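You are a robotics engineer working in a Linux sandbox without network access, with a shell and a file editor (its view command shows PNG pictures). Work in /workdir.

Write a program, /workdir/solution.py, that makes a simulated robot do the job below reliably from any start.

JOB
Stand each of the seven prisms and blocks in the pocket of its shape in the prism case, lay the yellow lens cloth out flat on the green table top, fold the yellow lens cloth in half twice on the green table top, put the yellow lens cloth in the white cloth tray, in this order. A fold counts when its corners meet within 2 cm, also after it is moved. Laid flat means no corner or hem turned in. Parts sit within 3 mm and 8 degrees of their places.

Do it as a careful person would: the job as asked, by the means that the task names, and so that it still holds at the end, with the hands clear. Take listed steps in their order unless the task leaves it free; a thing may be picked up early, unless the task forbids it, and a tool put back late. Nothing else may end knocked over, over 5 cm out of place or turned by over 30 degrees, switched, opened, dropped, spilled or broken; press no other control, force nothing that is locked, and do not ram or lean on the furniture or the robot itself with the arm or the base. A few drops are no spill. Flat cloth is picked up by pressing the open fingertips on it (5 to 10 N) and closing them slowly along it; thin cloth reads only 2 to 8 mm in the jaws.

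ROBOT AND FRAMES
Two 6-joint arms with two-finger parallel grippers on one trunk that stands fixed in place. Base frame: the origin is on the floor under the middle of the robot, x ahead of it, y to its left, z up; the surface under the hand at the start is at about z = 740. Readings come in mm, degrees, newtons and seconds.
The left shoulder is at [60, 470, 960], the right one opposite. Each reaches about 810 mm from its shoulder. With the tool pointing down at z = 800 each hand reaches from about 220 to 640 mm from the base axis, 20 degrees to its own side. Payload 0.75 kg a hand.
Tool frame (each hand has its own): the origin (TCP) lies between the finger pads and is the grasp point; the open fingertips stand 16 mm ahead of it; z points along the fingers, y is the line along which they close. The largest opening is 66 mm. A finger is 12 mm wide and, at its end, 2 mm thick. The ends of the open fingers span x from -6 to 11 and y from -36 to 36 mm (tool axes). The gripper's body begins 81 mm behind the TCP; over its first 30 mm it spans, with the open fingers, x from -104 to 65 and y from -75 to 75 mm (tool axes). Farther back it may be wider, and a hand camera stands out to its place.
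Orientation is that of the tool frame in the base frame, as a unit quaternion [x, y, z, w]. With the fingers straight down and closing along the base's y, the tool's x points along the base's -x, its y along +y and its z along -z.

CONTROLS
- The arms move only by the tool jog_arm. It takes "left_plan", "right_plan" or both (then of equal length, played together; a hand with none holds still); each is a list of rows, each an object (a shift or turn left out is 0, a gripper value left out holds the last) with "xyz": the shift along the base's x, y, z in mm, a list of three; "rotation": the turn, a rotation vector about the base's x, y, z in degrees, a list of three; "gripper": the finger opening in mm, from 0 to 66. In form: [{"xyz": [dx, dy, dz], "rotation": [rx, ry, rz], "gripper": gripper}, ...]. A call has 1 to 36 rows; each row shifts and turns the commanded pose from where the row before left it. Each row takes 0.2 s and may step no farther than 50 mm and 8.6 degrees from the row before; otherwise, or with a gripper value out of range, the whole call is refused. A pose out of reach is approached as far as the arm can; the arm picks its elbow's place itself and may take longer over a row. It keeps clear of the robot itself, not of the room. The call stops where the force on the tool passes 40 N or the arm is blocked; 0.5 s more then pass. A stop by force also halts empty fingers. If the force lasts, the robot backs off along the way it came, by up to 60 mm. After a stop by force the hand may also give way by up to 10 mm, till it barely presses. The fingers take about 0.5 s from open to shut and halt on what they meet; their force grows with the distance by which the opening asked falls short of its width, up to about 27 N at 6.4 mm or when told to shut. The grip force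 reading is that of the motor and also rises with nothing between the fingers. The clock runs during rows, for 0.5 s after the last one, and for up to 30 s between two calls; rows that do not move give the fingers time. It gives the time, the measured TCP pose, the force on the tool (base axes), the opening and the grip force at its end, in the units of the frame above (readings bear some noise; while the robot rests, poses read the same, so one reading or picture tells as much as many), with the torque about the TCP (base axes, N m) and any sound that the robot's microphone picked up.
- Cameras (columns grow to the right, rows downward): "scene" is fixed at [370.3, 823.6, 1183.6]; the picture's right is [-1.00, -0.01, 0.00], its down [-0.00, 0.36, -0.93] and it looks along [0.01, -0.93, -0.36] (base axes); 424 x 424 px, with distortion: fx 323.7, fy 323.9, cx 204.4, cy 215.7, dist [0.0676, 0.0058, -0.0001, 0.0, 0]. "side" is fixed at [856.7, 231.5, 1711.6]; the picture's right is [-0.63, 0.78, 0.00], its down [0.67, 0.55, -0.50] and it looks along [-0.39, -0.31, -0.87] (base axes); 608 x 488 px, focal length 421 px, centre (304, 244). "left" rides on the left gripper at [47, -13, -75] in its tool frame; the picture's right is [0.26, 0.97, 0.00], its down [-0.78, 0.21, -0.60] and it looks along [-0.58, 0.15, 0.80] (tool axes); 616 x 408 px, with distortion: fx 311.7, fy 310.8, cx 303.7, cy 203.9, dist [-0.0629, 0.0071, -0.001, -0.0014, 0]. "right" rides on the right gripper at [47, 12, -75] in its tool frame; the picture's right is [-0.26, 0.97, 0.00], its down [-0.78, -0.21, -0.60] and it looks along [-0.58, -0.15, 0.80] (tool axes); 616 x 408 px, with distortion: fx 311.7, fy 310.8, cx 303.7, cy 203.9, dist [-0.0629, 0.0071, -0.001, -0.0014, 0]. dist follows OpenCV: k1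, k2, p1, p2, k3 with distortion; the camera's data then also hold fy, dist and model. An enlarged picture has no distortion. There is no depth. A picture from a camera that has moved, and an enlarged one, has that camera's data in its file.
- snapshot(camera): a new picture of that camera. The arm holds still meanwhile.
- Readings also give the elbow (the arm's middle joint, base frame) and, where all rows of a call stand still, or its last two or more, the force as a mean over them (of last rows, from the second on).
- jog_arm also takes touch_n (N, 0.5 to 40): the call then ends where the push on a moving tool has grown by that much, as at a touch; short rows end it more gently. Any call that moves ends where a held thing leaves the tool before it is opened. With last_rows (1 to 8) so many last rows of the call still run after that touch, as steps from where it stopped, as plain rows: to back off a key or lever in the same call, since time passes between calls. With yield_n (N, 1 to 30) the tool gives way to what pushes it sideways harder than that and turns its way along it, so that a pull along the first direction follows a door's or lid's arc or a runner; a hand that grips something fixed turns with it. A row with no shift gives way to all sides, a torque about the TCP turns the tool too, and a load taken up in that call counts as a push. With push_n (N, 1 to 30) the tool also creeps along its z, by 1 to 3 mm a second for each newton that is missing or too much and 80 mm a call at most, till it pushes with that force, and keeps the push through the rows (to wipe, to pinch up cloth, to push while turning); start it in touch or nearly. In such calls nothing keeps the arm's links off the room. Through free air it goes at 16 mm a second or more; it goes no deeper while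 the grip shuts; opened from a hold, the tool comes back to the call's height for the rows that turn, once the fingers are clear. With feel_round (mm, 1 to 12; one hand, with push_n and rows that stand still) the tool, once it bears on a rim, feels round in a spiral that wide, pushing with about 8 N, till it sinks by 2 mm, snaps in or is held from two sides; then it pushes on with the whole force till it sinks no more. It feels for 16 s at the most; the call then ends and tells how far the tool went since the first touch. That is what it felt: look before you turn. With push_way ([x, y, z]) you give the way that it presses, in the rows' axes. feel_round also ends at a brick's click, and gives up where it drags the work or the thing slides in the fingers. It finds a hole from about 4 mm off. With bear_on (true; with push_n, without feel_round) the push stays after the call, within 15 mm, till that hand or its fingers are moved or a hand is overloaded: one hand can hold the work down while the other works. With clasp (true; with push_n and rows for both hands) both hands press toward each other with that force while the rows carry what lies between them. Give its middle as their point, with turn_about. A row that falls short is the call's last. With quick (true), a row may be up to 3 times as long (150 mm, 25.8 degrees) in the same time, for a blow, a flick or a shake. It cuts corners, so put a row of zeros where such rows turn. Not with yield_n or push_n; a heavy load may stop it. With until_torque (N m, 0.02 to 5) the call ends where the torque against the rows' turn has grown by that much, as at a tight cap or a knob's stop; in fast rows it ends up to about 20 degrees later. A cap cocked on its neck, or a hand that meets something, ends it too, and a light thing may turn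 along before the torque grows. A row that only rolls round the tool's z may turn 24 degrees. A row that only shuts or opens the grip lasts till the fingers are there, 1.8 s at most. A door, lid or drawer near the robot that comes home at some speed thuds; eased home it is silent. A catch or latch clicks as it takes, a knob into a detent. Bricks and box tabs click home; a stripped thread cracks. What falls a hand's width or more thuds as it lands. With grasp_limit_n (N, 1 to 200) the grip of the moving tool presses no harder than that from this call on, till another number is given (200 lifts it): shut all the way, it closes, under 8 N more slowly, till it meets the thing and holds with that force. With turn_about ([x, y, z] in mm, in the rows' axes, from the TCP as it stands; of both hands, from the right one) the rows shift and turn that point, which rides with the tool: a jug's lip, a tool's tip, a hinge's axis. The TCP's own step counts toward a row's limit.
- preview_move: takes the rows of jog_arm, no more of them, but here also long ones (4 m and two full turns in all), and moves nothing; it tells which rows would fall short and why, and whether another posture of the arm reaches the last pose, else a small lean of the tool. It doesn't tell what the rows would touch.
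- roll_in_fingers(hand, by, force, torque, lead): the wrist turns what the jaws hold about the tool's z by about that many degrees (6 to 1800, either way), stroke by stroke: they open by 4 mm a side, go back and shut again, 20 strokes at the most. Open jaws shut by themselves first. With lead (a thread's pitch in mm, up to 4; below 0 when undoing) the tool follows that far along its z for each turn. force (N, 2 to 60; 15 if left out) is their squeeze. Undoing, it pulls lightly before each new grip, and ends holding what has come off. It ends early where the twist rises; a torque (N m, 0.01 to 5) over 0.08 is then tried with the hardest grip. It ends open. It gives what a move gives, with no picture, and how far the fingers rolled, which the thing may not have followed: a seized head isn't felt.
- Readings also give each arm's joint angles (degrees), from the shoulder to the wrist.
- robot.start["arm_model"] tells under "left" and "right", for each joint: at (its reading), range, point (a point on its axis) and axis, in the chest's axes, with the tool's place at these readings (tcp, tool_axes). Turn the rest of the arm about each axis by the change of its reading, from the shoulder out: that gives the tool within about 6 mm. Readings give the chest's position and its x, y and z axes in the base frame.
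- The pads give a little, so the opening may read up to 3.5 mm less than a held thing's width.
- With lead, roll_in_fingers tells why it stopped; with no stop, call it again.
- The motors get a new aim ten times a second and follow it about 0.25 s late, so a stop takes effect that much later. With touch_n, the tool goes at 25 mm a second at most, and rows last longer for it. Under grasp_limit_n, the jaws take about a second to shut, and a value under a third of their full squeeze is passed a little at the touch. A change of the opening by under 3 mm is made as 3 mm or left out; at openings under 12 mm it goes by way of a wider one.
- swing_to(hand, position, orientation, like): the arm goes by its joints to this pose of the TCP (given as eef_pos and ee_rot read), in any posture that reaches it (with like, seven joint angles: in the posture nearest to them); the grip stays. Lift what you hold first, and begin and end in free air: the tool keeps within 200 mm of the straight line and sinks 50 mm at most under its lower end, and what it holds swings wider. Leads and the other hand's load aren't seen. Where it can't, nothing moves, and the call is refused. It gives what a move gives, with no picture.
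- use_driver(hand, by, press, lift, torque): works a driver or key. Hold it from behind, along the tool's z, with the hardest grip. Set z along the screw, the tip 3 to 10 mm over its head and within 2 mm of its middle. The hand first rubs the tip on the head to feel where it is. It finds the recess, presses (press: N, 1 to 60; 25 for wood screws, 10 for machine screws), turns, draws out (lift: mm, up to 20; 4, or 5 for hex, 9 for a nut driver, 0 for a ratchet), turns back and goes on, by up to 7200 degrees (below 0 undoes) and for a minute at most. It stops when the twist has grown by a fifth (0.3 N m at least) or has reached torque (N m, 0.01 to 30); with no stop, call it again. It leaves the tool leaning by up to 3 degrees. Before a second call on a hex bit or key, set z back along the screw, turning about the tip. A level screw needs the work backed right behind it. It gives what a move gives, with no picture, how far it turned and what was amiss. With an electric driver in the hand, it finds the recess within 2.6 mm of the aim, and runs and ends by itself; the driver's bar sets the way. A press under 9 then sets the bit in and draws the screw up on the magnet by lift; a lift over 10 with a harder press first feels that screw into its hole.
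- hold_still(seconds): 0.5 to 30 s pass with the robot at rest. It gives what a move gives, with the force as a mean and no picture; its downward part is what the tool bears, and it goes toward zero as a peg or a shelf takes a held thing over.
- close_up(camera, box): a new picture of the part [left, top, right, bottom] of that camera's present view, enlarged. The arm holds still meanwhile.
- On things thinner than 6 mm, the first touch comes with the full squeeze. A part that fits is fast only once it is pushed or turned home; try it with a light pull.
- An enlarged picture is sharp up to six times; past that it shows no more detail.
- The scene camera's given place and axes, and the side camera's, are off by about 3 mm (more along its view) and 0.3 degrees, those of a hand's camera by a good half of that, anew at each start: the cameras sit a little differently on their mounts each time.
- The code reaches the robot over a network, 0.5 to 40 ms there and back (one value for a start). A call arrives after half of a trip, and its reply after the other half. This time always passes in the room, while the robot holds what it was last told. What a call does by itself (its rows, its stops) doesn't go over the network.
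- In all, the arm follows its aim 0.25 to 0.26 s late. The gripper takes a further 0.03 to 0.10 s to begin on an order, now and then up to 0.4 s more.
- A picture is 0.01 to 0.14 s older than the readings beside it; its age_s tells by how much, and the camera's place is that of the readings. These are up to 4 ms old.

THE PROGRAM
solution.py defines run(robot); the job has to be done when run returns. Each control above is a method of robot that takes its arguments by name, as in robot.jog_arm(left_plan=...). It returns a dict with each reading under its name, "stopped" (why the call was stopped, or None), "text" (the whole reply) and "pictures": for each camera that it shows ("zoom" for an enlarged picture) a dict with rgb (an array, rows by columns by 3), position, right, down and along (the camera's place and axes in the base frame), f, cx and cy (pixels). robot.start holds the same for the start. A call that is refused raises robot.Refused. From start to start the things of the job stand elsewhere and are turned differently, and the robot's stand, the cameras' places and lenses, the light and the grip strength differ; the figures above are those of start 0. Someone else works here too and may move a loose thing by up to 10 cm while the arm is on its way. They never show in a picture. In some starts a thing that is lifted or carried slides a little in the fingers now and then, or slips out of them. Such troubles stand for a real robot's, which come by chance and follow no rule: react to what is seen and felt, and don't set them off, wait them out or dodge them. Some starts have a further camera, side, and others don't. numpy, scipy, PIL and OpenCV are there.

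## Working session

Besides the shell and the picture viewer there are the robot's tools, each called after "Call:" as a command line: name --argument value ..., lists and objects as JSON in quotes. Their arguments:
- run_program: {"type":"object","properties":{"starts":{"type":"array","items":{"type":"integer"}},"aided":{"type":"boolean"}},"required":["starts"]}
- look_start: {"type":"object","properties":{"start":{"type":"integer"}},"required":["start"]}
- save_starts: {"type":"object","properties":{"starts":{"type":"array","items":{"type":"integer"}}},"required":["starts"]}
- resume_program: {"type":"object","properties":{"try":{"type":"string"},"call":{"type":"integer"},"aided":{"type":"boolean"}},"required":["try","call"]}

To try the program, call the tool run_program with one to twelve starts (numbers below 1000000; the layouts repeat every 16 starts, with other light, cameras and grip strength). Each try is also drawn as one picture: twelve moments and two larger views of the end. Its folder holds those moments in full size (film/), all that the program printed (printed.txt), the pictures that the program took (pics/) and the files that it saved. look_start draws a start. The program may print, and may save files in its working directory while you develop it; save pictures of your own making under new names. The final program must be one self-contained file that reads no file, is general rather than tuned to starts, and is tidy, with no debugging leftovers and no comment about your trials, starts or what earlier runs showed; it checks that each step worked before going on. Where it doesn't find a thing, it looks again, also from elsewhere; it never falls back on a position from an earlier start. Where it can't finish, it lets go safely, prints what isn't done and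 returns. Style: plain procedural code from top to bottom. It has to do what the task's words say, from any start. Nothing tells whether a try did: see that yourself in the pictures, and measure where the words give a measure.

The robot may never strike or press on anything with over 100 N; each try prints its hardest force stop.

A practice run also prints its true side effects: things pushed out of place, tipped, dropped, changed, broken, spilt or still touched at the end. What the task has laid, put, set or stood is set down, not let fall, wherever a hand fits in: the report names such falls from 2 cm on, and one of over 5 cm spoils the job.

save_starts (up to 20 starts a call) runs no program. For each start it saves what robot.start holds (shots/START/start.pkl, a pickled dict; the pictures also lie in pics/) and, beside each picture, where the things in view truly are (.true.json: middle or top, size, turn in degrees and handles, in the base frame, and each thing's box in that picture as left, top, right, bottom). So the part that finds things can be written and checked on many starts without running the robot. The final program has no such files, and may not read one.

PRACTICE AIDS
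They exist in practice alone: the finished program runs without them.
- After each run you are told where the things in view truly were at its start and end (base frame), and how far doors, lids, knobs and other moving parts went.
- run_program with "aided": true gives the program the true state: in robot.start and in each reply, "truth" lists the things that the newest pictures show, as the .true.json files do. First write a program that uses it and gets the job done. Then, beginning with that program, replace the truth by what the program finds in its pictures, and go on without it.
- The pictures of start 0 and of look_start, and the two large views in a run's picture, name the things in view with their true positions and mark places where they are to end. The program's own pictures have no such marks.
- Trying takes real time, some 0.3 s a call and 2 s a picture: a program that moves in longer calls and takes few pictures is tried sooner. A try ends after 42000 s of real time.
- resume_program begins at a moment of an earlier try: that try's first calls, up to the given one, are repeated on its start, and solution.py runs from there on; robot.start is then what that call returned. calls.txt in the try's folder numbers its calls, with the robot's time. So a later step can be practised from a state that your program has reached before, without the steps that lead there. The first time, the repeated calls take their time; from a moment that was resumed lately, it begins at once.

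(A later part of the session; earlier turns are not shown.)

```bash
cd /workdir && cat src/85_spread.py src/90_start.py dev/cj.py dev/e72.py dev/e71.py dev/full.py dev/hooks.py dev/trace.py
```

```text
# ---------------------------------------------------------------- spreading the cloth

def spot_on(outline, k, doubt):
    """A point of an outline, described like a corner."""
    ahead, behind = outline[(k + 12) % len(outline)] - outline[k], outline[k - 12] - outline[k]
    angle = (heading(behind) - heading(ahead)) % 360.0
    return {"at": outline[k], "inward": heading(ahead) + angle / 2, "angle": angle, "doubt": doubt}


def likely_corners(outline, last):
    """An outline's corners, with less doubt on those that the last lay makes likely to be the cloth's own."""
    corners, is_open = corners_along(outline), area_of(outline) > 0.72 * CLOTH_SIDE ** 2
    known = [(spot, doubt) for spot, doubt in last["held"] if doubt < 12.0 or is_open]
    if last["out"] is not None:
        known.append((outline[(outline @ last["out"][:2]).argmax()], 0.0))
    for spot, doubt in known:
        near = [corner for corner in corners if np.linalg.norm(corner["at"] - spot[:2]) < 32.0]
        if not near:
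            near = [spot_on(outline, np.linalg.norm(outline - spot[:2], axis=1).argmin(), 40.0)]
            corners += near
        corner = min(near, key=lambda corner: corner["doubt"])
        corner["doubt"] = corner["doubt"] + 20.0 if is_open and doubt else 1.0 + 0.2 * min(corner["doubt"], 40.0)
    for corner in corners:
        corner["doubt"] += 25.0 * sum(np.linalg.norm(corner["at"] - spot) < 40.0 for spot in last["missed"])
    return corners


def pairs_along(outline, corners, spent):
    """Pairs of spots on an outline that may be neighbouring corners of the cloth, with their doubt; the best first."""
    pairs = []
    for first in sorted(corners, key=lambda corner: corner["doubt"])[:4]:
        within = np.linalg.norm(outline - first["at"], axis=1) < 0.85 * CLOTH_SIDE
        for second in corners + [spot_on(outline, k, 50.0) for k in np.flatnonzero(within != np.roll(within, 1))]:
            span = np.linalg.norm(first["at"] - second["at"])
            doubt = first["doubt"] + min(second["doubt"], 50.0) + 0.15 * max(0.0, 275.0 - span) + 1.5 * max(0.0, span - 298.0)
            if spent and all(min(np.linalg.norm(c["at"] - spot[:2]) for spot in spent) < 55.0 for c in (first, second)):
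                doubt += 70.0
            if span > 150.0 and first["doubt"] < min(second["doubt"], 35.0):
                pairs.append((doubt, first, second))
    return sorted(pairs, key=lambda pair: pair[0])


def trailing(outline, left, right):
    """1 if the cloth lies beyond the line between two spots, as the robot sees it; -1 if it lies before it."""
    return 1.0 if (outline.mean(axis=0) - right["at"]) @ bearing(heading(left["at"] - right["at"]) - 90.0)[:2] > 0 else -1.0


def turned_stances(pair, out):
    """Stances for both hands on a pair of spots that suit them also when the cloth has been trailed along `out`."""
    line, across = pair[0]["at"] - pair[1]["at"], world["place"][1][:, 1]
    options = {}
    for hand, corner, side in zip(HANDS, pair, (0.5, -0.5)):
        end = world["place"][0] - CLOTH_SIDE / 2 * out + side * np.linalg.norm(line) * across
        outward = heading(end - world[hand]["shoulder"]) - heading(across) + heading(line)
        options[hand] = pinch_stances(hand, corner, lambda yaw: 0.25 * max(0.0, abs(wrap(yaw - outward)) - 45.0))
    return next(joint_stances(options), None)


def opening_hold(outline, last):
    """The stances from which a crumpled cloth is likeliest to open, of both hands or else of one, or None; and the way
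    in which both hands are to trail it."""
    corners, spent = likely_corners(outline, last), [spot for spot, _ in last["held"]]
    if len(spent) == 1 and last["out"] is not None:
        spent.append(outline[(outline @ last["out"][:2]).argmax()])
    best, (ahead, across, _) = (110.0, None, None), world["place"][1].T
    for doubt, *pair in pairs_along(outline, corners, spent)[:6]:
        for left, right in (pair, pair[::-1]):
            swivel, out = abs(wrap(heading(left["at"] - right["at"]) - heading(across))), trailing(outline, left, right) * ahead
            chosen = swivel < 125.0 and doubt < best[0] and turned_stances((left, right), out)
            if chosen:
                cost = doubt + 0.05 * swivel + 0.2 * sum(way["cost"] for way in chosen.values())
                best = min(best, (cost, chosen, out), key=lambda option: option[0])
    if best[1] is None:
        for corner, hand in itertools.product(corners, HANDS):
            for way in pinch_stances(hand, corner)[:1]:
                best = min(best, (corner["doubt"] + 0.3 * way["cost"] - 1e3, {hand: way}, None), key=lambda option: option[0])
    return best[1:]


def turning_hold(corners, last):
    """Stances on the sharper of an open cloth's near and far corners, or None; and the way to trail it that turns it over."""
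    best = (np.inf, None, None)
    for ends, sign in (((0, 3), 1.0), ((1, 2), -1.0)):
        pair = [dict(corner, at=pinch_point(corner, corner["short"])[:2], angle=90.0 + 3.0 * corner["blunt"], doubt=1.0)
                for corner in (corners[k] for k in ends)]
        out = sign * world["place"][1][:, 0]
        chosen = turned_stances(pair, out)
        if chosen:
            cost = sum(0.2 * way["cost"] + max(way["corner"]["blunt"], 10.0) for way in chosen.values()) - 3.0 * sign
            cost += 40.0 * sum(np.linalg.norm(corner["at"] - spot) < 40.0 for corner in pair for spot in last["missed"])
            best = min(best, (cost, chosen, out), key=lambda option: option[0])
    return best[1:]


def open_corners(outline):
    """The corners of a cloth that lies open, though maybe not flat, counter-clockwise from the far left; else None."""
    quad = quadrangle(outline, heading(world["place"][1][:, 0]))
    if area_of(outline) < 0.87 * CLOTH_SIDE ** 2 or np.abs(sides_of(quad) - 283.0).max() > 32.0:
        return None
    corners = [corner_of(outline, quad, k) for k in range(4)]
    log("OPEN", [(round(c["short"]), round(c["blunt"])) for c in corners], sides_of(quad).round())
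    return corners if all(-12.0 < corner["short"] < 36.0 for corner in corners) else None


def hang_and_lay(chosen, out, last):
    """Pinch the cloth at these stances, let it hang and trail it onto its place. Gives a record of that lay."""
    place = world["place"]
    step_aside(hand for hand in HANDS if hand not in chosen)
    if not pinch(chosen):
        return dict(last, missed=last["missed"] + [way["corner"]["at"] for way in chosen.values()], strokes=0)
    if len(chosen) == 1:
        out = trail_across(*chosen, place)
    elif not lay_down(place[0] - (CLOTH_SIDE / 2 - 15.0) * out + 10.0 * place[1][:, 0], out, heading(place[1][:, 1])):
        out = None
    held = [(tip(hand), way["corner"]["doubt"]) for hand, way in chosen.items()]
    put_down(place)
    world["cloth"] = place[0]
    return {"held": [] if out is None else held, "out": out, "missed": [], "strokes": 0}


def spread_cloth():
    """Lay the cloth out flat. Gives its outline, or None.

    It is hung from spots ever nearer to two of its corners till it lies open. Then corners that are turned up are
    stroked out, and for those that are tucked under it is turned over.
    """
    last, turns = {"held": [], "out": None, "missed": [], "strokes": 0}, 0
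    for _ in range(26):
        outline = see_cloth()
        if outline is None:
            return None
        world["last"] = last
        checkpoint("w%d" % _)
        corners, chosen = open_corners(outline), None
        if corners:
            blunt = [corner["blunt"] > 14.0 + 2.0 * turns for corner in corners]
            held = [any(np.linalg.norm(corner["at"] - spot[:2]) < 70.0 for spot, _ in last["held"]) for corner in corners]
            rough = [k for k in range(4) if blunt[k] or (held[k] and not last["strokes"])]
            if rough and last["strokes"] < 1 + (turns > 0):
                for k in rough:
                    iron(corners[k], max(72.0, 2.0 * corners[k]["short"] + 26.0), not blunt[k])
                last["strokes"] += 1
                continue
            if not any(blunt) and area_of(outline) > (0.945 - 0.012 * turns) * CLOTH_SIDE ** 2:
                return outline
            (chosen, out), turns = turning_hold(corners, last), turns + 1
        if chosen is None:
            chosen, out = opening_hold(outline, last)
        log("CHOSE", turns, chosen and {h: (w["corner"]["at"].round().tolist(), round(w["corner"]["doubt"])) for h, w in chosen.items()})
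        if chosen is None:
            return None
        last = hang_and_lay(chosen, out, last)
    return None


# ---------------------------------------------------------------- the job

def wake_up(robot):
    start = robot.start
    world.update(robot=robot, sightings=[], stay=0, case=None, loose={}, seated={}, missed=[],
                 lenses={camera: as_view(picture) for camera, picture in start["pictures"].items()})
    for hand in HANDS:
        shoulder = np.array(start["arm_model"][hand]["point"][1]) + [0.0, 0.0, start["chest position"][2]]
        world[hand] = {"shoulder": shoulder, "calibration": np.zeros(len(CALIBRATION_SPREAD)), "slack": np.zeros(6)}
        world[hand]["q"] = read_joints(hand, start)
        world[hand]["mount"] = compose(inverse(tool(hand)), world["lenses"][hand]["pose"])
    take_readings(start)
trace('calibrate_arm','pinch','lay_down','push_tray','trail','grab','drag','fold_once','fold_again','stow',args=0)
def TC(): return np.array(TRUTH['yellow lens cloth']['own_corners'])
def own():
    t=TRUTH.get('yellow lens cloth'); return t and (np.array(t['own_corners']).astype(int).tolist(),t['lies_open'],t['top_z'])
_pw=plan_way
def plan_way(*a):
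    r=_pw(*a)
    if r is None: log('NO PLAN',_short(list(a[0].values())[0]))
    return r
_sc=see_cloth
def see_cloth():
    world['tag']='watch'; o=_sc(); world['tag']=None
    if o is not None:
        sides,stray=shape_of(o,four_corners(o,0.)); log('SEE area',area_of(o)/9e4,sides.round(),stray,own())
    return o
_insp=inspect
def inspect(ch):
    world['tag']='hover'; r=_insp(ch); world['tag']=None
    log(' inspect',{h[0]:(w['corner']['at'].round().tolist(),r and r[h]['at'].round().tolist(),round(w['yaw']),w['lean'],round(w['cost'])) for h,w in ch.items()}); return r
_pc=press_and_close
def press_and_close(ch):
    T=TC() if TRUTH else np.zeros((4,3)); _pc(ch)
    for h,w in ch.items():
        d=np.linalg.norm(T[:,:2]-w['corner']['at'],axis=1); k=d.argmin(); R=turn(2,-w['corner']['inward']); c=lifted(w['corner']['at'],TABLE_Z)
        log('PINCH',h[0],w['kind'],int(w['depth']),'off %d lean %d ang %d r %d'%(wrap(w['yaw']+90-w['corner']['inward'],180),w['lean'],w['corner']['angle'],reach_to(h,c)),'k%d d%d z%d'%(k,d[k],T[k,2]-741),'open',opening(h),'touch',(R@(w.get('touch',c)-c))[:2].round(),'pin',(R@(tip(h)-c))[:2].round())
PROBE=[True]
def probe(tag,hands):
    if not PROBE[0]: return
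    world['tag']='film:'+tag
    for h in hands: look(h)
    if tag!='look': look('scene',box_corners(lifted(TC().mean(0),770),[130,160,40]))
    world['tag']='film:look' if tag=='look' else None
    if tag!='look': log('  probe',tag,TC().astype(int).tolist(),{h[0]:(tip(h).round().astype(int).tolist(),opening(h)) for h in hands})
_disp=displacement
def displacement(*a):
    world['tag']=None; r=_disp(*a); VIEWS[-1]['fit']=(a[0],apply(r[0],a[0])); log('   true',TC().astype(int).tolist()); return r
def result(tag):
    if not TRUTH: return
    T=TC(); D=np.linalg.norm(T[:,None]-T[None],axis=2); VIEWS[-1]['result']=tag
    log('RES',tag,'max %.0f'%D.max(),['%d/%d: %+.0f %+.0f %+.0f'%(i,j,*(T[i]-T[j])) for i in range(4) for j in range(i) if D[i,j]<80])
def prepare(robot):
    wake_up(robot); locate_case(); swing('right',rest('right'),grip=66.)
    calibrate_arm('left',['left']); swing('left',rest('left')); calibrate_arm('right',['left','right'])
    for n in OUTLINES:
        if n in TRUTH: world['loose'][n]=(np.array(TRUTH[n]['centre']),np.eye(3))
    clear_place(); checkpoint('cal')
def cloth_job(f=None):
    r=(f or fold_and_stow)(); log('FAILED',r); print(r)
    if r: put_down(world['place'])
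    if not r and abs(world['pushed'][1])>15: see_tray(); shift_tray(-world['pushed']); log('pushed',world['pushed'])
    result('end')
def run(robot): dev_run(robot,main)
_meas=measures
def measures(quad,outline,depth,length):
    r=_meas(quad,outline,depth,length); T=TC(); D=np.sort(np.linalg.norm(T[:,None]-T[None],axis=2),axis=1)
    worst=D[:,1].max() if length>200 else D.max(); log('   verdict',r,'true %.0f'%worst); return r or worst<40
def main(robot):
    resume(robot); o,q=see_quadrangle(); log(q.round().tolist())
    mid=lifted(q.mean(0),TABLE_Z); a=heading(q[0]+q[1]-q[2]-q[3])
    swivel((mid,turn(2,a-90.)),(np.array([425.,-90,740]),turn(2,90.)),{h:np.array([0,-ACROSS[h]*100.,0]) for h in HANDS})
    o,q=see_quadrangle(); log(q.round().tolist()); result('turned'); checkpoint('turned')
    bite=take_corners(q)
    if not bite: return
    checkpoint('held')
    log('turned',turn_page(q,bite,480.)); o,q=see_quadrangle(); result('fold2'); checkpoint('packet')
def main(robot):
    resume(robot); o,q=see_quadrangle(); log(q.round().tolist())
    bite=take_corners(q)
    if not bite: return
    checkpoint('held')
    log('turned',turn_page(q,bite)); o,q=see_quadrangle(); result('fold1'); checkpoint('strip')
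trace('next_transfer','pick','set_down','put_aside','insert','check_seats','stand_prisms',args=1)
def main(robot):
    wake_up(robot); locate_case(); swing('right',rest('right'),grip=66.)
    calibrate_arm('left',['left']); print('prisms',stand_prisms(),world['readings']['clock'])
    swing('left',rest('left')); calibrate_arm('right',['left','right'])
    checkpoint('prisms'); clear_place(); checkpoint('cal'); cloth_job()


# ================= DEV HOOKS (not in the final program)
import pickle as _pk, time as _tm, traceback as _tb
VERBOSE=False; _out=[]; VIEWS=[]; MOVES=[]; TRUTH={}
def log(*a):
    if not _out: _out.append(open('out.txt','w'))
    np.set_printoptions(precision=2,suppress=True,linewidth=200)
    _out[0].write('[%d %.0fs] '%(_Rob.n,world.get('readings',{}).get('clock',0))+' '.join(('%.2f'%x if isinstance(x,float) else str(x)) for x in a)+'\n'); _out[0].flush()
class _Rob:
    n=0
    def __init__(s,r): s.r=r; s.start=r.start; s.Refused=r.Refused; s.note(r.start)
    def note(s,o):
        for t in o.get('truth') or []: TRUTH[t['name']]=t
    def __getattr__(s,name):
        def f(**k):
            o=getattr(s.r,name)(**k); _Rob.n+=1; s.note(o)
            if o.get('stopped'): log('STOPPED',name,o['stopped'][:150])
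            if k.get('push_n') and VERBOSE: log('TEXT',o['text'][:900].replace('\n',' | '))
            for key in o:
                if 'short' in key: log('SHORT',key,str(o[key])[:150])
            return o
        return f
_look=look
def look(camera,around=None):
    v=_look(camera,around); v['n']=_Rob.n
    VIEWS.append(dict(v,rgb=cv2.imencode('.png',v['rgb'].astype(np.uint8))[1],tag=world.get('tag'),truth=dict(TRUTH)))
    return v
_follow=follow
def follow(paths,grips=None,**o):
    before={h:(world[h]['q'].copy(),world[h]['slack'].copy()) for h in paths}
    r=_follow(paths,grips,**o)
    for h in paths: MOVES.append((h,before[h],np.array(paths[h]),world[h]['q'].copy(),r,o))
    return r
def dump():
    _pk.dump(dict(views=VIEWS,moves=MOVES,world={k:v for k,v in world.items() if k not in('robot','readings')},truth=TRUTH,ckpt=CKPT),open('log.pkl','wb'))
def dev_run(robot,fn):
    try: fn(_Rob(robot))
    except Exception: log(_tb.format_exc()); print("EXC",_tb.format_exc()[-200:])
    finally: log('cpu',_tm.process_time()); dump()
CKPT={}
def checkpoint(name):
    w={k:v for k,v in world.items() if k not in('robot','surveyed','lenses')}
    w['readings']={k:v for k,v in w['readings'].items() if k not in('pictures','truth')}
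    w['lenses']={c:dict(v,rgb=v['rgb'].shape) for c,v in world['lenses'].items()}
    CKPT[name]=(_Rob.n,_pk.dumps(w)); log('CHECKPOINT',name,_Rob.n)
def restore(robot,blob):
    import base64,zlib
    n,b=_pk.loads(zlib.decompress(base64.b64decode(blob))); world.update(_pk.loads(b)); _Rob.n=n; world['robot']=robot
    for v in world['lenses'].values(): v['rgb']=np.zeros(v['rgb'],np.float32)
def _short(x):
    if isinstance(x,tuple) and len(x)==2 and isinstance(x[0],np.ndarray) and x[0].shape==(3,) and getattr(x[1],'shape',0)==(3,3):
        return '<%s tilt%.0f yaw%.0f>'%(np.round(x[0],1).tolist(),np.degrees(np.arccos(np.clip(x[1][2,2],-1,1))),heading(x[1][:,0]))
    if isinstance(x,(tuple,list)): return '('+', '.join(_short(y) for y in x[:6])+')'
    if isinstance(x,dict): return 'view' if 'rgb' in x else '{'+', '.join(k[:6]+':'+_short(v) for k,v in x.items())+'}'
    if isinstance(x,np.ndarray): return str(np.round(x,1).tolist()) if x.size<13 else 'arr'+str(x.shape)
    if isinstance(x,(float,np.floating)): return '%.2f'%x
    return str(x)[:40]
_depth=[0]
def trace(*names,args=3):
    for n in names:
        def mk(n,f):
            def g(*a,**k):
                _depth[0]+=1
                try: r=f(*a,**k)
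                finally: _depth[0]-=1
                log('  '*_depth[0]+n,_short(a[:args]),'->',_short(r),'open %.1f %.1f'%(opening('left'),opening('right')))
                return r
            return g
        globals()[n]=mk(n,globals()[n])
```

```bash
cd /workdir && cat src/10_arm.py src/20_move.py src/30_see.py
```

```text
"""Stand seven prisms in their case, then spread a lens cloth, fold it twice and put it in its tray.

All lengths are in mm and all angles in degrees. A pose is a pair (position, rotation matrix).
"""
import itertools

import cv2
import numpy as np
from scipy import ndimage
from scipy.optimize import least_squares, linear_sum_assignment
from scipy.spatial import cKDTree
from scipy.spatial.transform import Rotation

HANDS = ("left", "right")
TABLE_Z = 740.0
UP = np.array([0.0, 0.0, 1.0])

# What the program knows at the moment: the robot, its last readings, and a record for each arm.
world = {}


# ---------------------------------------------------------------- geometry

def unit(v):
    v = np.asarray(v, float)
    return v / (np.linalg.norm(v, axis=-1, keepdims=True) + 1e-12)


def turn(axis, angle):
    """Rotation matrix about the base axis 0, 1 or 2."""
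    c, s = np.cos(np.radians(angle)), np.sin(np.radians(angle))
    i, j = (axis + 1) % 3, (axis + 2) % 3
    R = np.eye(3)
    R[i, i] = R[j, j] = c
    R[j, i], R[i, j] = s, -s
    return R


def to_matrix(rotvec):
    return cv2.Rodrigues(np.radians(np.asarray(rotvec, float)))[0]


def to_rotvec(R):
    return Rotation.from_matrix(R).as_rotvec(degrees=True)


def heading(v):
    return float(np.degrees(np.arctan2(v[1], v[0])))


def bearing(angle):
    return np.array([np.cos(np.radians(angle)), np.sin(np.radians(angle)), 0.0])


def wrap(angle, period=360.0):
    return (angle + period / 2) % period - period / 2


def lifted(xy, z):
    return np.array([xy[0], xy[1], z], float)


def pointing(yaw, lean=0.0):
    """Fingers down, leaning by `lean` toward the heading `yaw`, and closing across that heading."""
    return turn(2, yaw) @ turn(1, 180.0 - lean)


def compose(a, b):
    return a[0] + a[1] @ b[0], a[1] @ b[1]


def inverse(a):
    return -a[1].T @ a[0], a[1].T


def apply(pose, points):
    return np.asarray(points, float) @ pose[1].T + pose[0]


def blend(a, b, t):
    return a[0] + t * (b[0] - a[0]), to_matrix(t * to_rotvec(b[1] @ a[1].T)) @ a[1]


def gap(a, b):
    """Distance and angle between two poses."""
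    return float(np.linalg.norm(a[0] - b[0])), float(np.linalg.norm(to_rotvec(a[1] @ b[1].T)))


# ---------------------------------------------------------------- the arms' kinematics

UPPER_ARM, ELBOW_SET, FOREARM, HAND_LENGTH = 305.9, 11.22, 299.9, 199.8
JOINTS = [0, 1, 3, 4, 5, 6]
JOINT_LOW = np.array([-175.0, -104.0, 25.0, -175.0, -105.0, -175.0])
JOINT_HIGH = np.array([175.0, 70.0, 178.0, 175.0, 126.0, 175.0])
SENSE = {"left": np.array([-1, 1, 1, -1, 1, -1.0]), "right": np.ones(6)}
TOOL_AXES = turn(1, 90.0)
USUAL_WRIST = np.array([0.0, 0.0, 0.0, 0.0, 90.0, 0.0])


def chain(hand, q):
    """Tool pose, elbow and wrist of the ideal arm at the joint angles q."""
    q = q * SENSE[hand]
    waist = turn(2, q[0])
    elbow = world[hand]["shoulder"] + waist @ turn(1, q[1] + ELBOW_SET)[:, 2] * UPPER_ARM
    forearm = waist @ turn(1, q[1] + q[2] - 90.0)
    wrist = elbow + forearm[:, 0] * FOREARM
    R = forearm @ turn(0, q[3]) @ turn(1, q[4]) @ turn(0, q[5]) @ TOOL_AXES
    return (wrist + R[:, 2] * HAND_LENGTH, R), elbow, wrist


def ideal_joints(hand, pose, near):
    """Joint angles of the ideal arm for a pose, with the wrist's posture nearest to `near`; None beyond reach."""
    d = pose[0] - pose[1][:, 2] * HAND_LENGTH - world[hand]["shoulder"]
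    span, rise = np.linalg.norm(d), np.degrees(np.arctan2(d[2], np.hypot(d[0], d[1])))
    if not 60.0 < span < UPPER_ARM + FOREARM - 0.5:
        return None
    at_shoulder = np.degrees(np.arccos((UPPER_ARM ** 2 + span ** 2 - FOREARM ** 2) / (2 * UPPER_ARM * span)))
    at_wrist = np.degrees(np.arccos((FOREARM ** 2 + span ** 2 - UPPER_ARM ** 2) / (2 * FOREARM * span)))
    waist, shoulder, pitch = heading(d), 90.0 - rise - at_shoulder - ELBOW_SET, at_wrist - rise
    W = (turn(2, waist) @ turn(1, pitch)).T @ pose[1] @ TOOL_AXES.T
    bend = np.degrees(np.arccos(np.clip(W[0, 0], -1, 1)))
    roll, spin = heading([-W[2, 0], W[1, 0]]), heading([W[0, 2], W[0, 1]])
    options = [np.array([waist, shoulder, pitch + 90.0 - shoulder, *w]) * SENSE[hand]
               for w in ((roll, bend, spin), (wrap(roll + 180.0), -bend, wrap(spin + 180.0)))]
    return min(options, key=lambda q: np.abs(q - near)[3:5].sum())


def gravity_load(hand, q):
    """Rough torque of the arm's weight on each joint, in N m."""
    (_, R), elbow, wrist = chain(hand, q)
    shoulder, waist = world[hand]["shoulder"], q[0] * SENSE[hand][0]
    out, along = bearing(waist), unit(wrist - elbow)
    hand_centre = wrist + 90.0 * R[:, 2] - 15.0 * R[:, 0]
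    moment = np.cross(hand_centre - wrist, -UP) * 0.009
    pitch_axis = to_matrix(along * q[3] * SENSE[hand][3]) @ bearing(waist + 90.0)
    at_elbow = ((hand_centre - elbow) * 0.009 + (wrist - elbow) * 0.0035) @ out
    at_shoulder = at_elbow + (elbow - shoulder) @ out * 0.020
    return np.array([0.0, at_shoulder, at_elbow, moment @ along, moment @ pitch_axis, moment @ R[:, 2]]) * SENSE[hand]


# The calibration of an arm: joint zeros, joint flex, shift and tilt of its foot, shift and tilt of its camera.
ZEROS, FLEX, FOOT_SHIFT, FOOT_TILT, LENS_SHIFT, LENS_TILT = (
    slice(0, 6), slice(6, 12), slice(12, 15), slice(15, 18), slice(18, 21), slice(21, 24))
CALIBRATION_SPREAD = np.array([1.0, 0.8, 0.8, 3.0, 2.0, 3.0] + [0.01, 0.06, 0.1, 0.5, 0.5, 0.01]
                              + [1.0] * 3 + [0.3] * 3 + [2.0] * 3 + [0.2] * 3)


def foot_pose(hand, calibration):
    R, shoulder = to_matrix(calibration[FOOT_TILT]), world[hand]["shoulder"]
    return shoulder - R @ shoulder + calibration[FOOT_SHIFT], R


def tool_at(hand, q, calibration=None, load=None):
    """Where the tool truly is when the joints read q."""
    c = world[hand]["calibration"] if calibration is None else calibration
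    load = gravity_load(hand, q) if load is None else load
    return compose(foot_pose(hand, c), chain(hand, q + c[ZEROS] + c[FLEX] * load)[0])


def camera_mount(hand, calibration=None):
    c = world[hand]["calibration"] if calibration is None else calibration
    position, R = world[hand]["mount"]
    return position + c[LENS_SHIFT], to_matrix(c[LENS_TILT]) @ R


def joints_for(hand, pose, near=None, margin=2.0):
    """Joint readings that truly bring the tool to a pose; None if it is out of reach."""
    c = world[hand]["calibration"]
    near = world[hand]["q"] if near is None else near
    q = ideal_joints(hand, compose(inverse(foot_pose(hand, c)), pose), near + c[ZEROS])
    if q is None:
        return None
    q = q - c[ZEROS] - c[FLEX] * gravity_load(hand, q - c[ZEROS])
    room = np.array([1.0, 1.0, 4.0, 3.0, 2.0, 3.0]) * margin
    return q if np.all((q > JOINT_LOW + room) & (q < JOINT_HIGH - room)) else None


def posture_for(hand, pose, margin=2.0):
    """Joints for a pose with the wrist bent the usual way and clear of its straight position; else None."""
    q = joints_for(hand, pose, USUAL_WRIST, margin)
    return q if q is not None and q[4] > 14.0 and abs(q[3]) < 110.0 else None


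def tool(hand):
    return tool_at(hand, world[hand]["q"])


def opening(hand):
    return world["readings"][hand + "_opening"]


def read_joints(hand, readings):
    """Joint angles, sharpened with the finer readings of the elbow and the tool."""
    q = np.array(readings[hand + "_joint angles"], float)[JOINTS]
    R = Rotation.from_quat(readings[hand + "_ee_rot"]).as_matrix()

    def misfit(x):
        (position, axes), elbow, _ = chain(hand, x)
        twist = axes @ R.T
        return np.r_[(x - q) / 0.04, (position - readings[hand + "_eef_pos"]) / 0.15,
                     (elbow - readings[hand + "_elbow"]) / 0.2, (twist - twist.T)[[2, 0, 1], [1, 2, 0]] / 0.0016]

    r = misfit(q)
    slope = np.array([(misfit(q + 0.01 * e) - r) / 0.01 for e in np.eye(6)]).T
    return q - np.linalg.lstsq(slope, r, rcond=None)[0]


# ---------------------------------------------------------------- moving the arms

# A joint rests short of its command: its weight sags it, and friction holds it anywhere in a band.
# An arm's "slack" tells where in that band each joint is, from -1 to 1.
SAG = np.array([0.0, 0.17, 0.125, 0.5, 0.6, 0.0])
BAND = np.array([0.15, 0.50, 0.48, 0.12, 0.20, 0.15])
BAND_PER_LOAD = np.array([0.0, 0.09, 0.0, 0.0, 0.0, 0.0])


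def friction_band(hand, q):
    return BAND + BAND_PER_LOAD * np.abs(gravity_load(hand, q))


def command_for(hand, q, slack):
    return q - SAG * gravity_load(hand, q) + slack * friction_band(hand, q)


def take_readings(reply, commands=None):
    """Note a reply; `commands` holds the last joint command of each hand that was moved."""
    world["readings"] = reply
    for hand in HANDS:
        arm = world[hand]
        q = read_joints(hand, reply)
        if commands and hand in commands:
            command = q if reply["stopped"] else commands[hand]
            slack = (command - command_for(hand, q, 0.0)) / friction_band(hand, q)
            arm["slack"] = np.clip(slack, -1.0, 1.0)
        arm["q"] = q
    return reply


def rows_along(hand, path):
    """The rows that lead the joints through `path`, and the last joint command."""
    arm = world[hand]
    q, slack = arm["q"], arm["slack"]
    command = command_for(hand, q, slack)
    pose, rows = chain(hand, command)[0], []
    for target in path:
        moving = np.abs(target - q) > 0.03
        slack, q = np.where(moving, np.sign(target - q), slack), np.where(moving, target, q)
        command = command_for(hand, target, slack)
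        ahead = chain(hand, command)[0]
        rows.append({"xyz": ahead[0] - pose[0], "rotation": to_rotvec(ahead[1] @ pose[1].T)})
        pose = ahead
    return rows, command


def within_row_limits(rows):
    """Carry what exceeds a row's limits over to the next row."""
    shift, twist, result = np.zeros(3), np.eye(3), []
    for row in rows:
        shift, twist = shift + row["xyz"], to_matrix(row["rotation"]) @ twist
        step = shift * min(1.0, 49.0 / (np.linalg.norm(shift) + 1e-9))
        rotvec = to_rotvec(twist)
        rotvec *= min(1.0, 8.5 / (np.linalg.norm(rotvec) + 1e-9))
        shift, twist = shift - step, twist @ to_matrix(-rotvec)
        result.append(dict(row, xyz=step.tolist(), rotation=rotvec.tolist()))
    return result


def follow(paths, grips=None, **options):
    """Lead one or both hands through joint paths of equal length; `grips` gives openings row by row."""
    count = len(next(iter(paths.values())))
    for first in range(0, count, 36):
        plans, commands = {}, {}
        for hand, path in paths.items():
            rows, commands[hand] = rows_along(hand, path[first:first + 36])
            for row, grip in zip(rows, (grips or {}).get(hand, [])[first:first + 36]):
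                row["gripper"] = float(np.clip(grip, 0.0, 66.0))
            plans[hand + "_plan"] = within_row_limits(rows)
        reply = take_readings(world["robot"].jog_arm(**plans, **options), commands)
        if reply["stopped"]:
            return False
    return True


def pace(tracks, speed):
    """Rows for dense joint tracks of equal length: at most `speed` mm a row, easing in and out."""
    effort = 0.0
    for hand, track in tracks.items():
        poses = [chain(hand, q)[0] for q in track]
        steps = np.array([gap(a, b) for a, b in zip(poses, poses[1:])])
        swing = np.abs(np.diff(track, axis=0)).max(axis=1)
        effort = np.maximum(effort, np.max([steps[:, 0] / speed, steps[:, 1] / 7.0, swing / 12.0], axis=0))
    marks = np.r_[0.0, np.cumsum(effort + 1e-9)]
    count = int(np.ceil(marks[-1])) + (2 if marks[-1] > 1.0 else 1 if marks[-1] > 0.3 else 0)
    weights = np.minimum(np.minimum(np.arange(1, count + 1) / 2.0, np.arange(count, 0, -1) / 2.5), 1.0)
    at = np.cumsum(weights) / weights.sum() * marks[-1]
    return {hand: np.array([np.interp(at, marks, joint) for joint in np.array(track).T]).T
            for hand, track in tracks.items()}


def straight_track(hand, poses, q=None, steps=8):
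    """Joints along straight lines through `poses`, from q on; None where the arm cannot follow them."""
    track = [world[hand]["q"] if q is None else q]
    for goal in poses:
        origin = tool_at(hand, track[-1])
        for t in np.arange(1, steps + 1) / steps:
            ahead = joints_for(hand, blend(origin, goal, t), track[-1], margin=0.5)
            if ahead is None or np.abs(ahead - track[-1]).max() > 60.0:
                return None
            track.append(ahead)
    return np.array(track)


def move(goals, speed=30.0, grips=None, **options):
    """Move hands in straight lines through their lists of poses. Tells whether they got through."""
    tracks = {hand: straight_track(hand, poses) for hand, poses in goals.items()}
    if any(track is None for track in tracks.values()):
        return False
    return follow(pace(tracks, speed), {hand: [grip] for hand, grip in (grips or {}).items()}, **options)


def settle(goals, tolerance=1.0, tries=3):
    """Bring hands to their poses, correcting until they are within `tolerance`."""
    for _ in range(tries):
        off = {hand: [pose] for hand, pose in goals.items()
               if np.max(np.array(gap(tool(hand), pose)) / [1.0, 0.6]) > tolerance}
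        if not off or not move(off, speed=15.0):
            break
    return all(gap(tool(hand), pose)[0] < 3.0 * tolerance for hand, pose in goals.items())


def set_grips(grips, rows=1, **options):
    """Open or shut fingers, evenly over some rows, with the arms at rest."""
    plans = {hand + "_plan": [{"gripper": float(np.clip(g, 0.0, 66.0))}
                              for g in np.linspace(opening(hand), grip, rows + 1)[1:]]
             for hand, grip in grips.items()}
    return take_readings(world["robot"].jog_arm(**plans, **options))


# A finger's sections in the tool frame: z, least and greatest x, and its inner and outer y from the pad.
FINGER = np.array([[-75.0, -25, 23, 5, 28], [-51, -36, 27, 4, 28], [-34, -29, 13, 3, 24], [16, -7, 5.5, 0, 2.5]])
# The rest of the hand as boxes (middle and half size): rail, camera, housing and wrist.
BODY = np.array([[[0, 0, -95], [33, 77, 16]], [[42, 0, -89], [23, 25, 11]],
                 [[-75, 0, -118], [40, 27, 22]], [[0, 0, -175], [42, 45, 65]]], float)


def box_corners(centre, half):
    return np.asarray(centre, float) + np.array(list(itertools.product((-1, 1), repeat=3))) * half


def finger_corners(section, gape, side):
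    z, x_low, x_high, y_in, y_out = section
    return np.array([[x, side * (gape / 2 + y), z] for x in (x_low, x_high) for y in (y_in, y_out)])


BODY_CORNERS = np.concatenate([box_corners(*box) for box in BODY])


def lowest_point(pose, gape=66.0, load=()):
    """Height of the lowest point of the hand and of the points `load` (tool frame) that it carries."""
    fingers = [finger_corners(section, gape, side) for section in FINGER for side in (-1, 1)]
    return apply(pose, np.concatenate([BODY_CORNERS, *fingers, np.reshape(load, (-1, 3))]))[:, 2].min()


def clearance(pose, gape, points):
    """Distance from the hand, with the space between its fingers, to the nearest of some points."""
    local = apply(inverse(pose), np.reshape(points, (-1, 3)))
    x, y, z = local.T
    x_low, x_high, _, y_out = (np.interp(z, FINGER[:, 0], column) for column in FINGER[:, 1:].T)
    beyond = [np.c_[np.maximum(x_low - x, x - x_high), np.abs(y) - gape / 2 - y_out, np.abs(z + 30.0) - 46.0]]
    beyond += [np.abs(local - middle) - half for middle, half in BODY]
    return min(np.linalg.norm(part.clip(0), axis=1).min(initial=np.inf) for part in beyond)


def swing_track(hand, goal, floor, load):
    """Joints from here to the joints `goal`, arched to keep the hand above `floor`; a load is kept at that height."""
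    track = np.linspace(world[hand]["q"], goal, 25)
    ends = [lowest_point(tool_at(hand, q), load=load) for q in track[[0, -1]]]
    for k, way in enumerate(track[1:-1], 1):
        least = min(floor, ends[0] + 25.0 * k, ends[1] + 25.0 * (24 - k))
        most = max(floor, ends[0] - 10.0 * k, ends[1] - 10.0 * (24 - k)) if len(load) else np.inf
        for _ in range(6):
            pose = tool_at(hand, way)
            height = lowest_point(pose, load=load)
            lack = np.clip(height, least, most) - height
            if abs(lack) < 1.0:
                break
            way[1] -= np.degrees(lack / max(np.linalg.norm((pose[0] - world[hand]["shoulder"])[:2]), 250.0))
    return track


def swing(hand, goal, floor=TABLE_Z + 70.0, speed=45.0, grip=None, load=()):
    """Take a hand through free air to the joints `goal`. Tells whether it arrived."""
    for _ in range(2):
        follow(pace({hand: swing_track(hand, goal, floor, load)}, speed), None if grip is None else {hand: [grip]})
        if gap(tool(hand), tool_at(hand, goal))[0] < 15.0 and np.abs(world[hand]["q"] - goal).max() < 25.0:
            return True
    return False


# ---------------------------------------------------------------- pictures

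def as_view(picture):
    """A picture free of distortion, with its camera's pose and lens."""
    rgb, focal = np.asarray(picture["rgb"]), float(picture["f"])
    centre = np.array([picture["cx"], picture["cy"]]) - 0.5
    if picture.get("dist") is not None:
        lens = np.array([[focal, 0, centre[0]], [0, picture.get("fy", focal), centre[1]], [0, 0, 1.0]])
        plain = np.array([[focal, 0, centre[0]], [0, focal, centre[1]], [0, 0, 1.0]])
        maps = cv2.initUndistortRectifyMap(lens, np.asarray(picture["dist"], float), None, plain,
                                           rgb.shape[1::-1], cv2.CV_32FC1)
        rgb = cv2.remap(rgb, *maps, cv2.INTER_CUBIC, borderMode=cv2.BORDER_REPLICATE)
    u, _, vt = np.linalg.svd(np.array([picture["right"], picture["down"], picture["along"]], float).T)
    return {"rgb": rgb.astype(np.float32), "focal": focal, "centre": centre,
            "pose": (np.array(picture["position"], float), u @ vt)}


def project(view, points):
    local = (np.asarray(points, float) - view["pose"][0]) @ view["pose"][1]
    return local[..., :2] / np.maximum(local[..., 2:], 1e-3) * view["focal"] + view["centre"]


def on_plane(view, pixels, z):
    """Where the rays through these pixels meet the height z."""
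    flat = (np.asarray(pixels, float) - view["centre"]) / view["focal"]
    rays = np.concatenate([flat, np.ones_like(flat[..., :1])], axis=-1) @ view["pose"][1].T
    return view["pose"][0] + rays * (z - view["pose"][0][2]) / np.minimum(rays[..., 2:], -1e-3)


def inside(view, pixels, border=0.0):
    height, width = view["rgb"].shape[:2]
    return np.all((pixels >= border) & (pixels <= np.array([width, height]) - 1 - border), axis=-1)


def sample(image, pixels):
    """Values of an image at a two-dimensional array of pixels; zero outside."""
    pixels = np.clip(pixels, -1e4, 1e4).astype(np.float32)
    return cv2.remap(image.astype(np.float32, copy=False), pixels[..., 0], pixels[..., 1], cv2.INTER_LINEAR)


def bare_view(camera):
    """What a camera would see now, without taking the picture."""
    view = dict(world["lenses"][camera])
    if camera in HANDS:
        view["pose"] = compose(tool(camera), camera_mount(camera))
    return view


def look(camera, around=None):
    """Take a picture, enlarged on the points `around` if any are given."""
    whole, box = bare_view(camera), None
    if around is not None:
        size, pixels = np.array(whole["rgb"].shape[1::-1]), project(whole, around)
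        low, high = np.clip(pixels.min(axis=0), 0, size), np.clip(pixels.max(axis=0), 0, size)
        half = size * max(((high - low) / size).max(), 1 / 6) / 2
        middle = np.clip((low + high) / 2, half, size - half)
        if half[0] < 0.42 * size[0]:
            box = [int(round(v)) for v in np.r_[middle - half, middle + half]]
    if box is None:
        view = as_view(world["robot"].snapshot(camera=camera)["pictures"][camera])
    else:
        view = as_view(world["robot"].close_up(camera=camera, box=box)["pictures"]["zoom"])
    view["camera"] = camera
    if camera in HANDS:
        view.update(pose=whole["pose"], q=world[camera]["q"].copy(), opening=opening(camera))
    return view


def grid_on(low, high, step, z):
    """Points on a level plane: rows run along y, columns along x."""
    x, y = np.meshgrid(np.arange(low[0], high[0], step), np.arange(low[1], high[1], step))
    return np.stack([x, y, np.full_like(x, z)], axis=-1)


def edge_normals(view, points, tangents):
    """Pixels of points on edges, and the edges' normals in the picture."""
    pixels = project(view, points)
    along = unit(project(view, points + 0.1 * tangents) - pixels)
    return pixels, np.c_[-along[:, 1], along[:, 0]]


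def edge_slopes(view, points, normals, pivot):
    """How far points move along their normals, in pixels, for a shift (mm) and turn (degrees) about `pivot`."""
    position, R = view["pose"]
    local = (points - position) @ R
    depth = local[:, 2:]
    per_mm = np.c_[normals, -(normals * local[:, :2]).sum(axis=1, keepdims=True) / depth] @ R.T * view["focal"] / depth
    return np.c_[per_mm, np.radians(np.cross(points - pivot, per_mm))]


def strongest_step(strength, offsets):
    """For each row of edge strengths: the offset of its peak, to a fraction of a pixel, and the peak's height."""
    peak, height = strength.argmax(axis=1), strength.max(axis=1)
    close = np.abs(offsets - offsets[peak][:, None]) < 1.6
    weight = np.clip(strength - 0.6 * height[:, None], 0, None) * close + 1e-9
    return (weight * offsets).sum(axis=1) / weight.sum(axis=1), height * (peak > 0) * (peak < len(offsets) - 1)


def robust_step(slopes, misses, scale, prior, step=0.0):
    """Least squares that shrugs off misses well beyond `scale`. Gives the step and its information."""
    step = step + np.zeros(slopes.shape[1])
    for width in (3.0, 2.0, 1.4, 1.0, 1.0):
        weight = 1.0 / (1.0 + ((misses - slopes @ step) / (width * scale)) ** 2) ** 2
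        information = slopes.T @ (slopes * weight[:, None]) + prior
        step = np.linalg.solve(information, slopes.T @ (weight * misses))
    return step, information


def nudged(pose, step):
    return pose[0] + step[:3], to_matrix(step[3:]) @ pose[1]


def viewpoint(hand, target, distance, direction, pixel=(300, 150), roll=None):
    """Joints that put `target` at that pixel of the hand's camera, seen as nearly as possible from
    `distance` along `direction`. `roll` asks for a heading of the tool. None if there are none."""
    lens, mount, best = world["lenses"][hand], camera_mount(hand), (np.inf, None)
    ray = mount[1] @ unit(np.r_[(np.array(pixel) - lens["centre"]) / lens["focal"], 1.0])
    away = unit(lifted(target - world[hand]["shoulder"], 0.0))
    for give in (0.0, 0.15, 0.3, 0.5, 0.8, 1.2):
        sight = unit(unit(direction) + give * away)
        base = Rotation.align_vectors([sight], [ray])[0].as_matrix()
        for spin in range(0, 360, 20):
            R = to_matrix(sight * spin) @ base
            pose = (target - sight * distance * (1 + 0.3 * give) - R @ mount[0], R)
            q = posture_for(hand, pose, margin=3.0)
            if q is None or lowest_point(pose) < TABLE_Z + 75.0 or pose[0][0] < 240.0:
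                continue
            cost = 200.0 * give + 0.25 * np.abs(q - world[hand]["q"]).max() + 0.1 * abs(q[3])
            cost += 0.0 if roll is None else abs(wrap(heading(R[:, 1]) - 90.0 - roll))
            best = min(best, (cost, q), key=lambda option: option[0])
    return best[1]
```

```bash
cd /workdir && cat dev/fl.py dev/fz.py dev/off.py dev/l3.sh dev/rs.sh dev/blobs.py; ls runs 2>/dev/null | tail -5; ls; sed -n 1,60p src/50_prisms.py
```

```text
# fl.py run cols width [crop y0 y1 fractions]: film frames
exec(open('/workdir/dev/off.py').read())
import os; os.path.exists("/workdir/v/a.png") and os.remove("/workdir/v/a.png")
L=load(sys.argv[1]); ims=[]; a,b=(float(sys.argv[4]),float(sys.argv[5])) if len(sys.argv)>5 else (0,1)
for v in L['views']:
    if str(v['tag']).startswith('film:') and (len(sys.argv)<7 or int(sys.argv[6])<=v['n']<=int(sys.argv[7])):
        d=dec(v); im=d['rgb']; im=np.ascontiguousarray((im*170/np.percentile(im,85)).clip(0,255).astype(np.uint8))
        for k,p in enumerate(v['truth']['yellow lens cloth']['own_corners']):
            u=project(d,np.array(p,float))
            if np.abs(u).max()<3000: cv2.circle(im,(int(u[0]),int(u[1])),2,(255,0,0),-1)
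        im=np.ascontiguousarray(im[int(a*len(im)):int(b*len(im))]); cv2.putText(im,'%d %s'%(v['n'],v['tag'][5:]),(3,20),0,.7,(255,0,255),2); ims.append(im)
show(ims,int(sys.argv[2]),int(sys.argv[3]))
# fz.py run cols width n[:x0:y0:x1:y1]... : chosen views, cropped
exec(open('/workdir/dev/off.py').read())
L=load(glob.glob('/workdir/runs/'+sys.argv[1]+'*')[0].split('/')[-1]); ims=[]
for a in sys.argv[4:]:
    a=list(map(int,a.split(':'))); v=[v for v in L['views'] if v['n']==a[0]][0]; d=dec(v); im=d['rgb']
    im=np.ascontiguousarray((255*(im*190/np.percentile(im,90)/255).clip(0,1)**.7).astype(np.uint8))
    for p in v['truth'].get('yellow lens cloth',{}).get('own_corners',[]):
        u=project(d,np.array(p,float))
        if np.abs(u).max()<3000: cv2.circle(im,(int(u[0]),int(u[1])),1,(255,0,0),-1)
    if len(a)>1: im=im[a[2]:a[4],a[1]:a[3]]
    ims.append(cv2.resize(im,None,fx=3,fy=3,interpolation=cv2.INTER_CUBIC))
show(ims,int(sys.argv[2]),int(sys.argv[3]))
import glob,pickle,sys,time,json
exec(''.join(open(f).read() for f in sorted(glob.glob('/workdir/src/*.py'))))
np.set_printoptions(precision=2,suppress=True,linewidth=200)
class Fake:
    def __init__(s,n): s.start=pickle.load(open(f'/workdir/shots/{n%16}/start.pkl','rb'))
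def truth0(n): return {t['name']:t for t in json.load(open(f'/workdir/shots/{n%16}/pics/000_side.true.json'))['things']}
def load(run):
    L=pickle.load(open(f'/workdir/runs/{run}/log.pkl','rb')); world.update(L['world'])
    return L
def dec(v): return dict(v,rgb=cv2.imdecode(v['rgb'],1).astype(np.float32))
def show(ims,cols,w=None,fn='/workdir/v/a.png'):
    ims=[np.clip(i,0,255).astype(np.uint8) for i in ims]; ims=[np.dstack([i]*3) if i.ndim==2 else i for i in ims]
    w=w or 1800//cols; h=int(w*ims[0].shape[0]/ims[0].shape[1]); o=[]
    for im in ims:
        s=min(w/im.shape[1],h/im.shape[0]); im=cv2.resize(im,None,fx=s,fy=s,interpolation=cv2.INTER_AREA)[:h,:w]; b=np.zeros((h,w,3),np.uint8); b[:im.shape[0],:im.shape[1]]=im; o.append(b)
    while len(o)%cols: o.append(np.zeros((h,w,3),np.uint8))
    cv2.imwrite(fn,np.vstack([np.hstack(o[i:i+cols]) for i in range(0,len(o),cols)])[:,:,::-1])
def draw_prism(im,view,name,pose,col=(255,0,0)):
    fr=wire_frame(name,1.5); w=edges_in_sight(fr,apply(inverse(pose),view['pose'][0]))
    for p in project(view,apply(pose,fr[0][w>0])): cv2.circle(im,(int(p[0]*8),int(p[1]*8)),6,col,-1,cv2.LINE_AA,3)
    return im
def u8(v): return np.ascontiguousarray(np.clip(v['rgb'],0,255).astype(np.uint8))
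cd /workdir; date; r=$(ls -d runs/$1* | head -1); grep -vE "inspect|verdict|cpu${2:+|$2}" $r/out.txt | sed -E "s/^\[([0-9]+) [0-9]+s\]/\1/; s/, 74[01]\]/]/g; s/array//g; s/np.float64//g; s/'//g; s/([0-9]\.[0-9])[0-9]+/\1/g; s/, /,/g; s/ +/ /g; s/\],\[/|/g" | cut -c1-170
#!/bin/bash
# results per stage
cd /workdir; for r in runs/$1*; do echo "== ${r#runs/}"; grep -E "RES |hem \[|PINCH . hem|scooped|FAILED|NO WAY|Trace|STOP" $r/out.txt | sed -E "s/^\[([0-9]+) [0-9]+s\]/\1/; s/RES //; s/'//g; s/\.0+\b//g; s/np.float64//g; s/([0-9]\.[0-9])[0-9]+/\1/g; s/\], \[/|/g; s/ +/ /g; s/ ang 180 r [0-9]+//; s/ touch.*//; s/PINCH //" | grep -vE "${2:-xxxx}" | cut -c1-150; done
# blobs.py ckpt run... : several checkpoints, told apart by clock and pose
import sys,pickle,zlib,base64
B={}
for r in sys.argv[2:]:
    c=pickle.load(open(f'/workdir/runs/{r}/log.pkl','rb'))['ckpt'][sys.argv[1]]; w=pickle.loads(c[1])['readings']
    B[tuple(map(float,list(w['left_eef_pos'])+list(w['right_eef_pos'])))]=base64.b64encode(zlib.compress(pickle.dumps(c))).decode(); print(r,'call',c[0])
open('/workdir/dev/_blob.py','w').write('BLOBS=%r\n'%B+'''
def resume(robot):
    s=robot.start
    if 'left_eef_pos' not in s: s=robot.hold_still(seconds=0.5)
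    key=np.r_[s['left_eef_pos'],s['right_eef_pos']]
    restore(robot,BLOBS[min(BLOBS,key=lambda k:np.abs(np.array(k)-key).sum())])
''')
085_start72
085_start75
086_start68
087_start68
088_start68
__pycache__
dev
pics
runs
shots
solution.py
src
src_old
src_v2
start0
v


# ---------------------------------------------------------------- seeing the prisms

def corners_of(name):
    return np.array([lifted(xy, z * PRISM_LENGTH / 2) for z in (-1, 1) for xy in OUTLINES[name]])


def side_normals(name):
    edges = unit(np.roll(OUTLINES[name], -1, axis=0) - OUTLINES[name])
    return np.c_[edges[:, 1], -edges[:, 0], np.zeros(len(edges))]


def centroid(name):
    moments = cv2.moments(OUTLINES[name].astype(np.float32))
    return np.array([moments["m10"], moments["m01"], 0.0]) / moments["m00"]


def wire_frame(name, spacing):
    """Points on a prism's edges, with their tangents and the normals of the two faces that meet there."""
    outline, sides, rows = OUTLINES[name], side_normals(name), []
    for k, (a, b) in enumerate(zip(outline, np.roll(outline, -1, axis=0))):
        count = max(1, round(np.linalg.norm(b - a) / spacing))
        for t, end in itertools.product((np.arange(count) + 0.5) / count, (-1, 1)):
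            rows.append([lifted(a + t * (b - a), end * PRISM_LENGTH / 2), unit(lifted(b - a, 0)), sides[k], end * UP])
        count = round(PRISM_LENGTH / spacing)
        for t in (np.arange(count) + 0.5) / count - 0.5:
            rows.append([lifted(a, t * PRISM_LENGTH), UP, sides[k], sides[k - 1]])
    return np.array(rows).transpose(1, 0, 2)


def edges_in_sight(frame, eye):
    """Weights of a wire frame's points as seen from `eye` (one or many): 1 on the outline, less on a crease."""
    points, _, first, second = frame
    facing = [eye @ normal.T > (points * normal).sum(axis=1) for normal in (first, second)]
    return (facing[0] != facing[1]) + 0.6 * (facing[0] & facing[1] & ((first * second).sum(axis=1) < 0.8))


def finger_mask(view):
    mask = np.zeros(view["rgb"].shape[:2], np.uint8)
    if view["camera"] in HANDS:
        hand = compose(view["pose"], inverse(camera_mount(view["camera"])))
        for side, k in itertools.product((-1, 1), range(3)):
            corners = np.concatenate([finger_corners(section, view["opening"], side) for section in FINGER[k:k + 2]])
            pixels = project(view, apply(hand, corners)).clip(-2e4, 2e4)
            cv2.fillConvexPoly(mask, cv2.convexHull(pixels.astype(np.int32)), 1)
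        rim = int(view["focal"] / 70) * 2 + 1
        mask = cv2.dilate(mask, np.ones((rim, rim), np.uint8))
    return mask > 0


def table_and_glass(view):
    """Masks of the bare table and of what is paler than it without being as dark as the pad."""
    r, g, b = np.moveaxis(cv2.GaussianBlur(view["rgb"], (0, 0), 0.8) + 4.0, -1, 0).clip(1.0)
    green, blue = np.log(g * g / (r * b)) / 2, np.log(b / r)
    greenish = (green > 0.06) & (np.abs(blue) < 0.35) & (g > 60)
    if greenish.sum() < 500:
        return np.zeros_like(greenish), np.zeros_like(greenish)
    fade, light = 1 - green / np.median(green[greenish]), g / np.median(g[greenish])
    neutral = np.abs(blue - np.median(blue[greenish])) < 0.25
```

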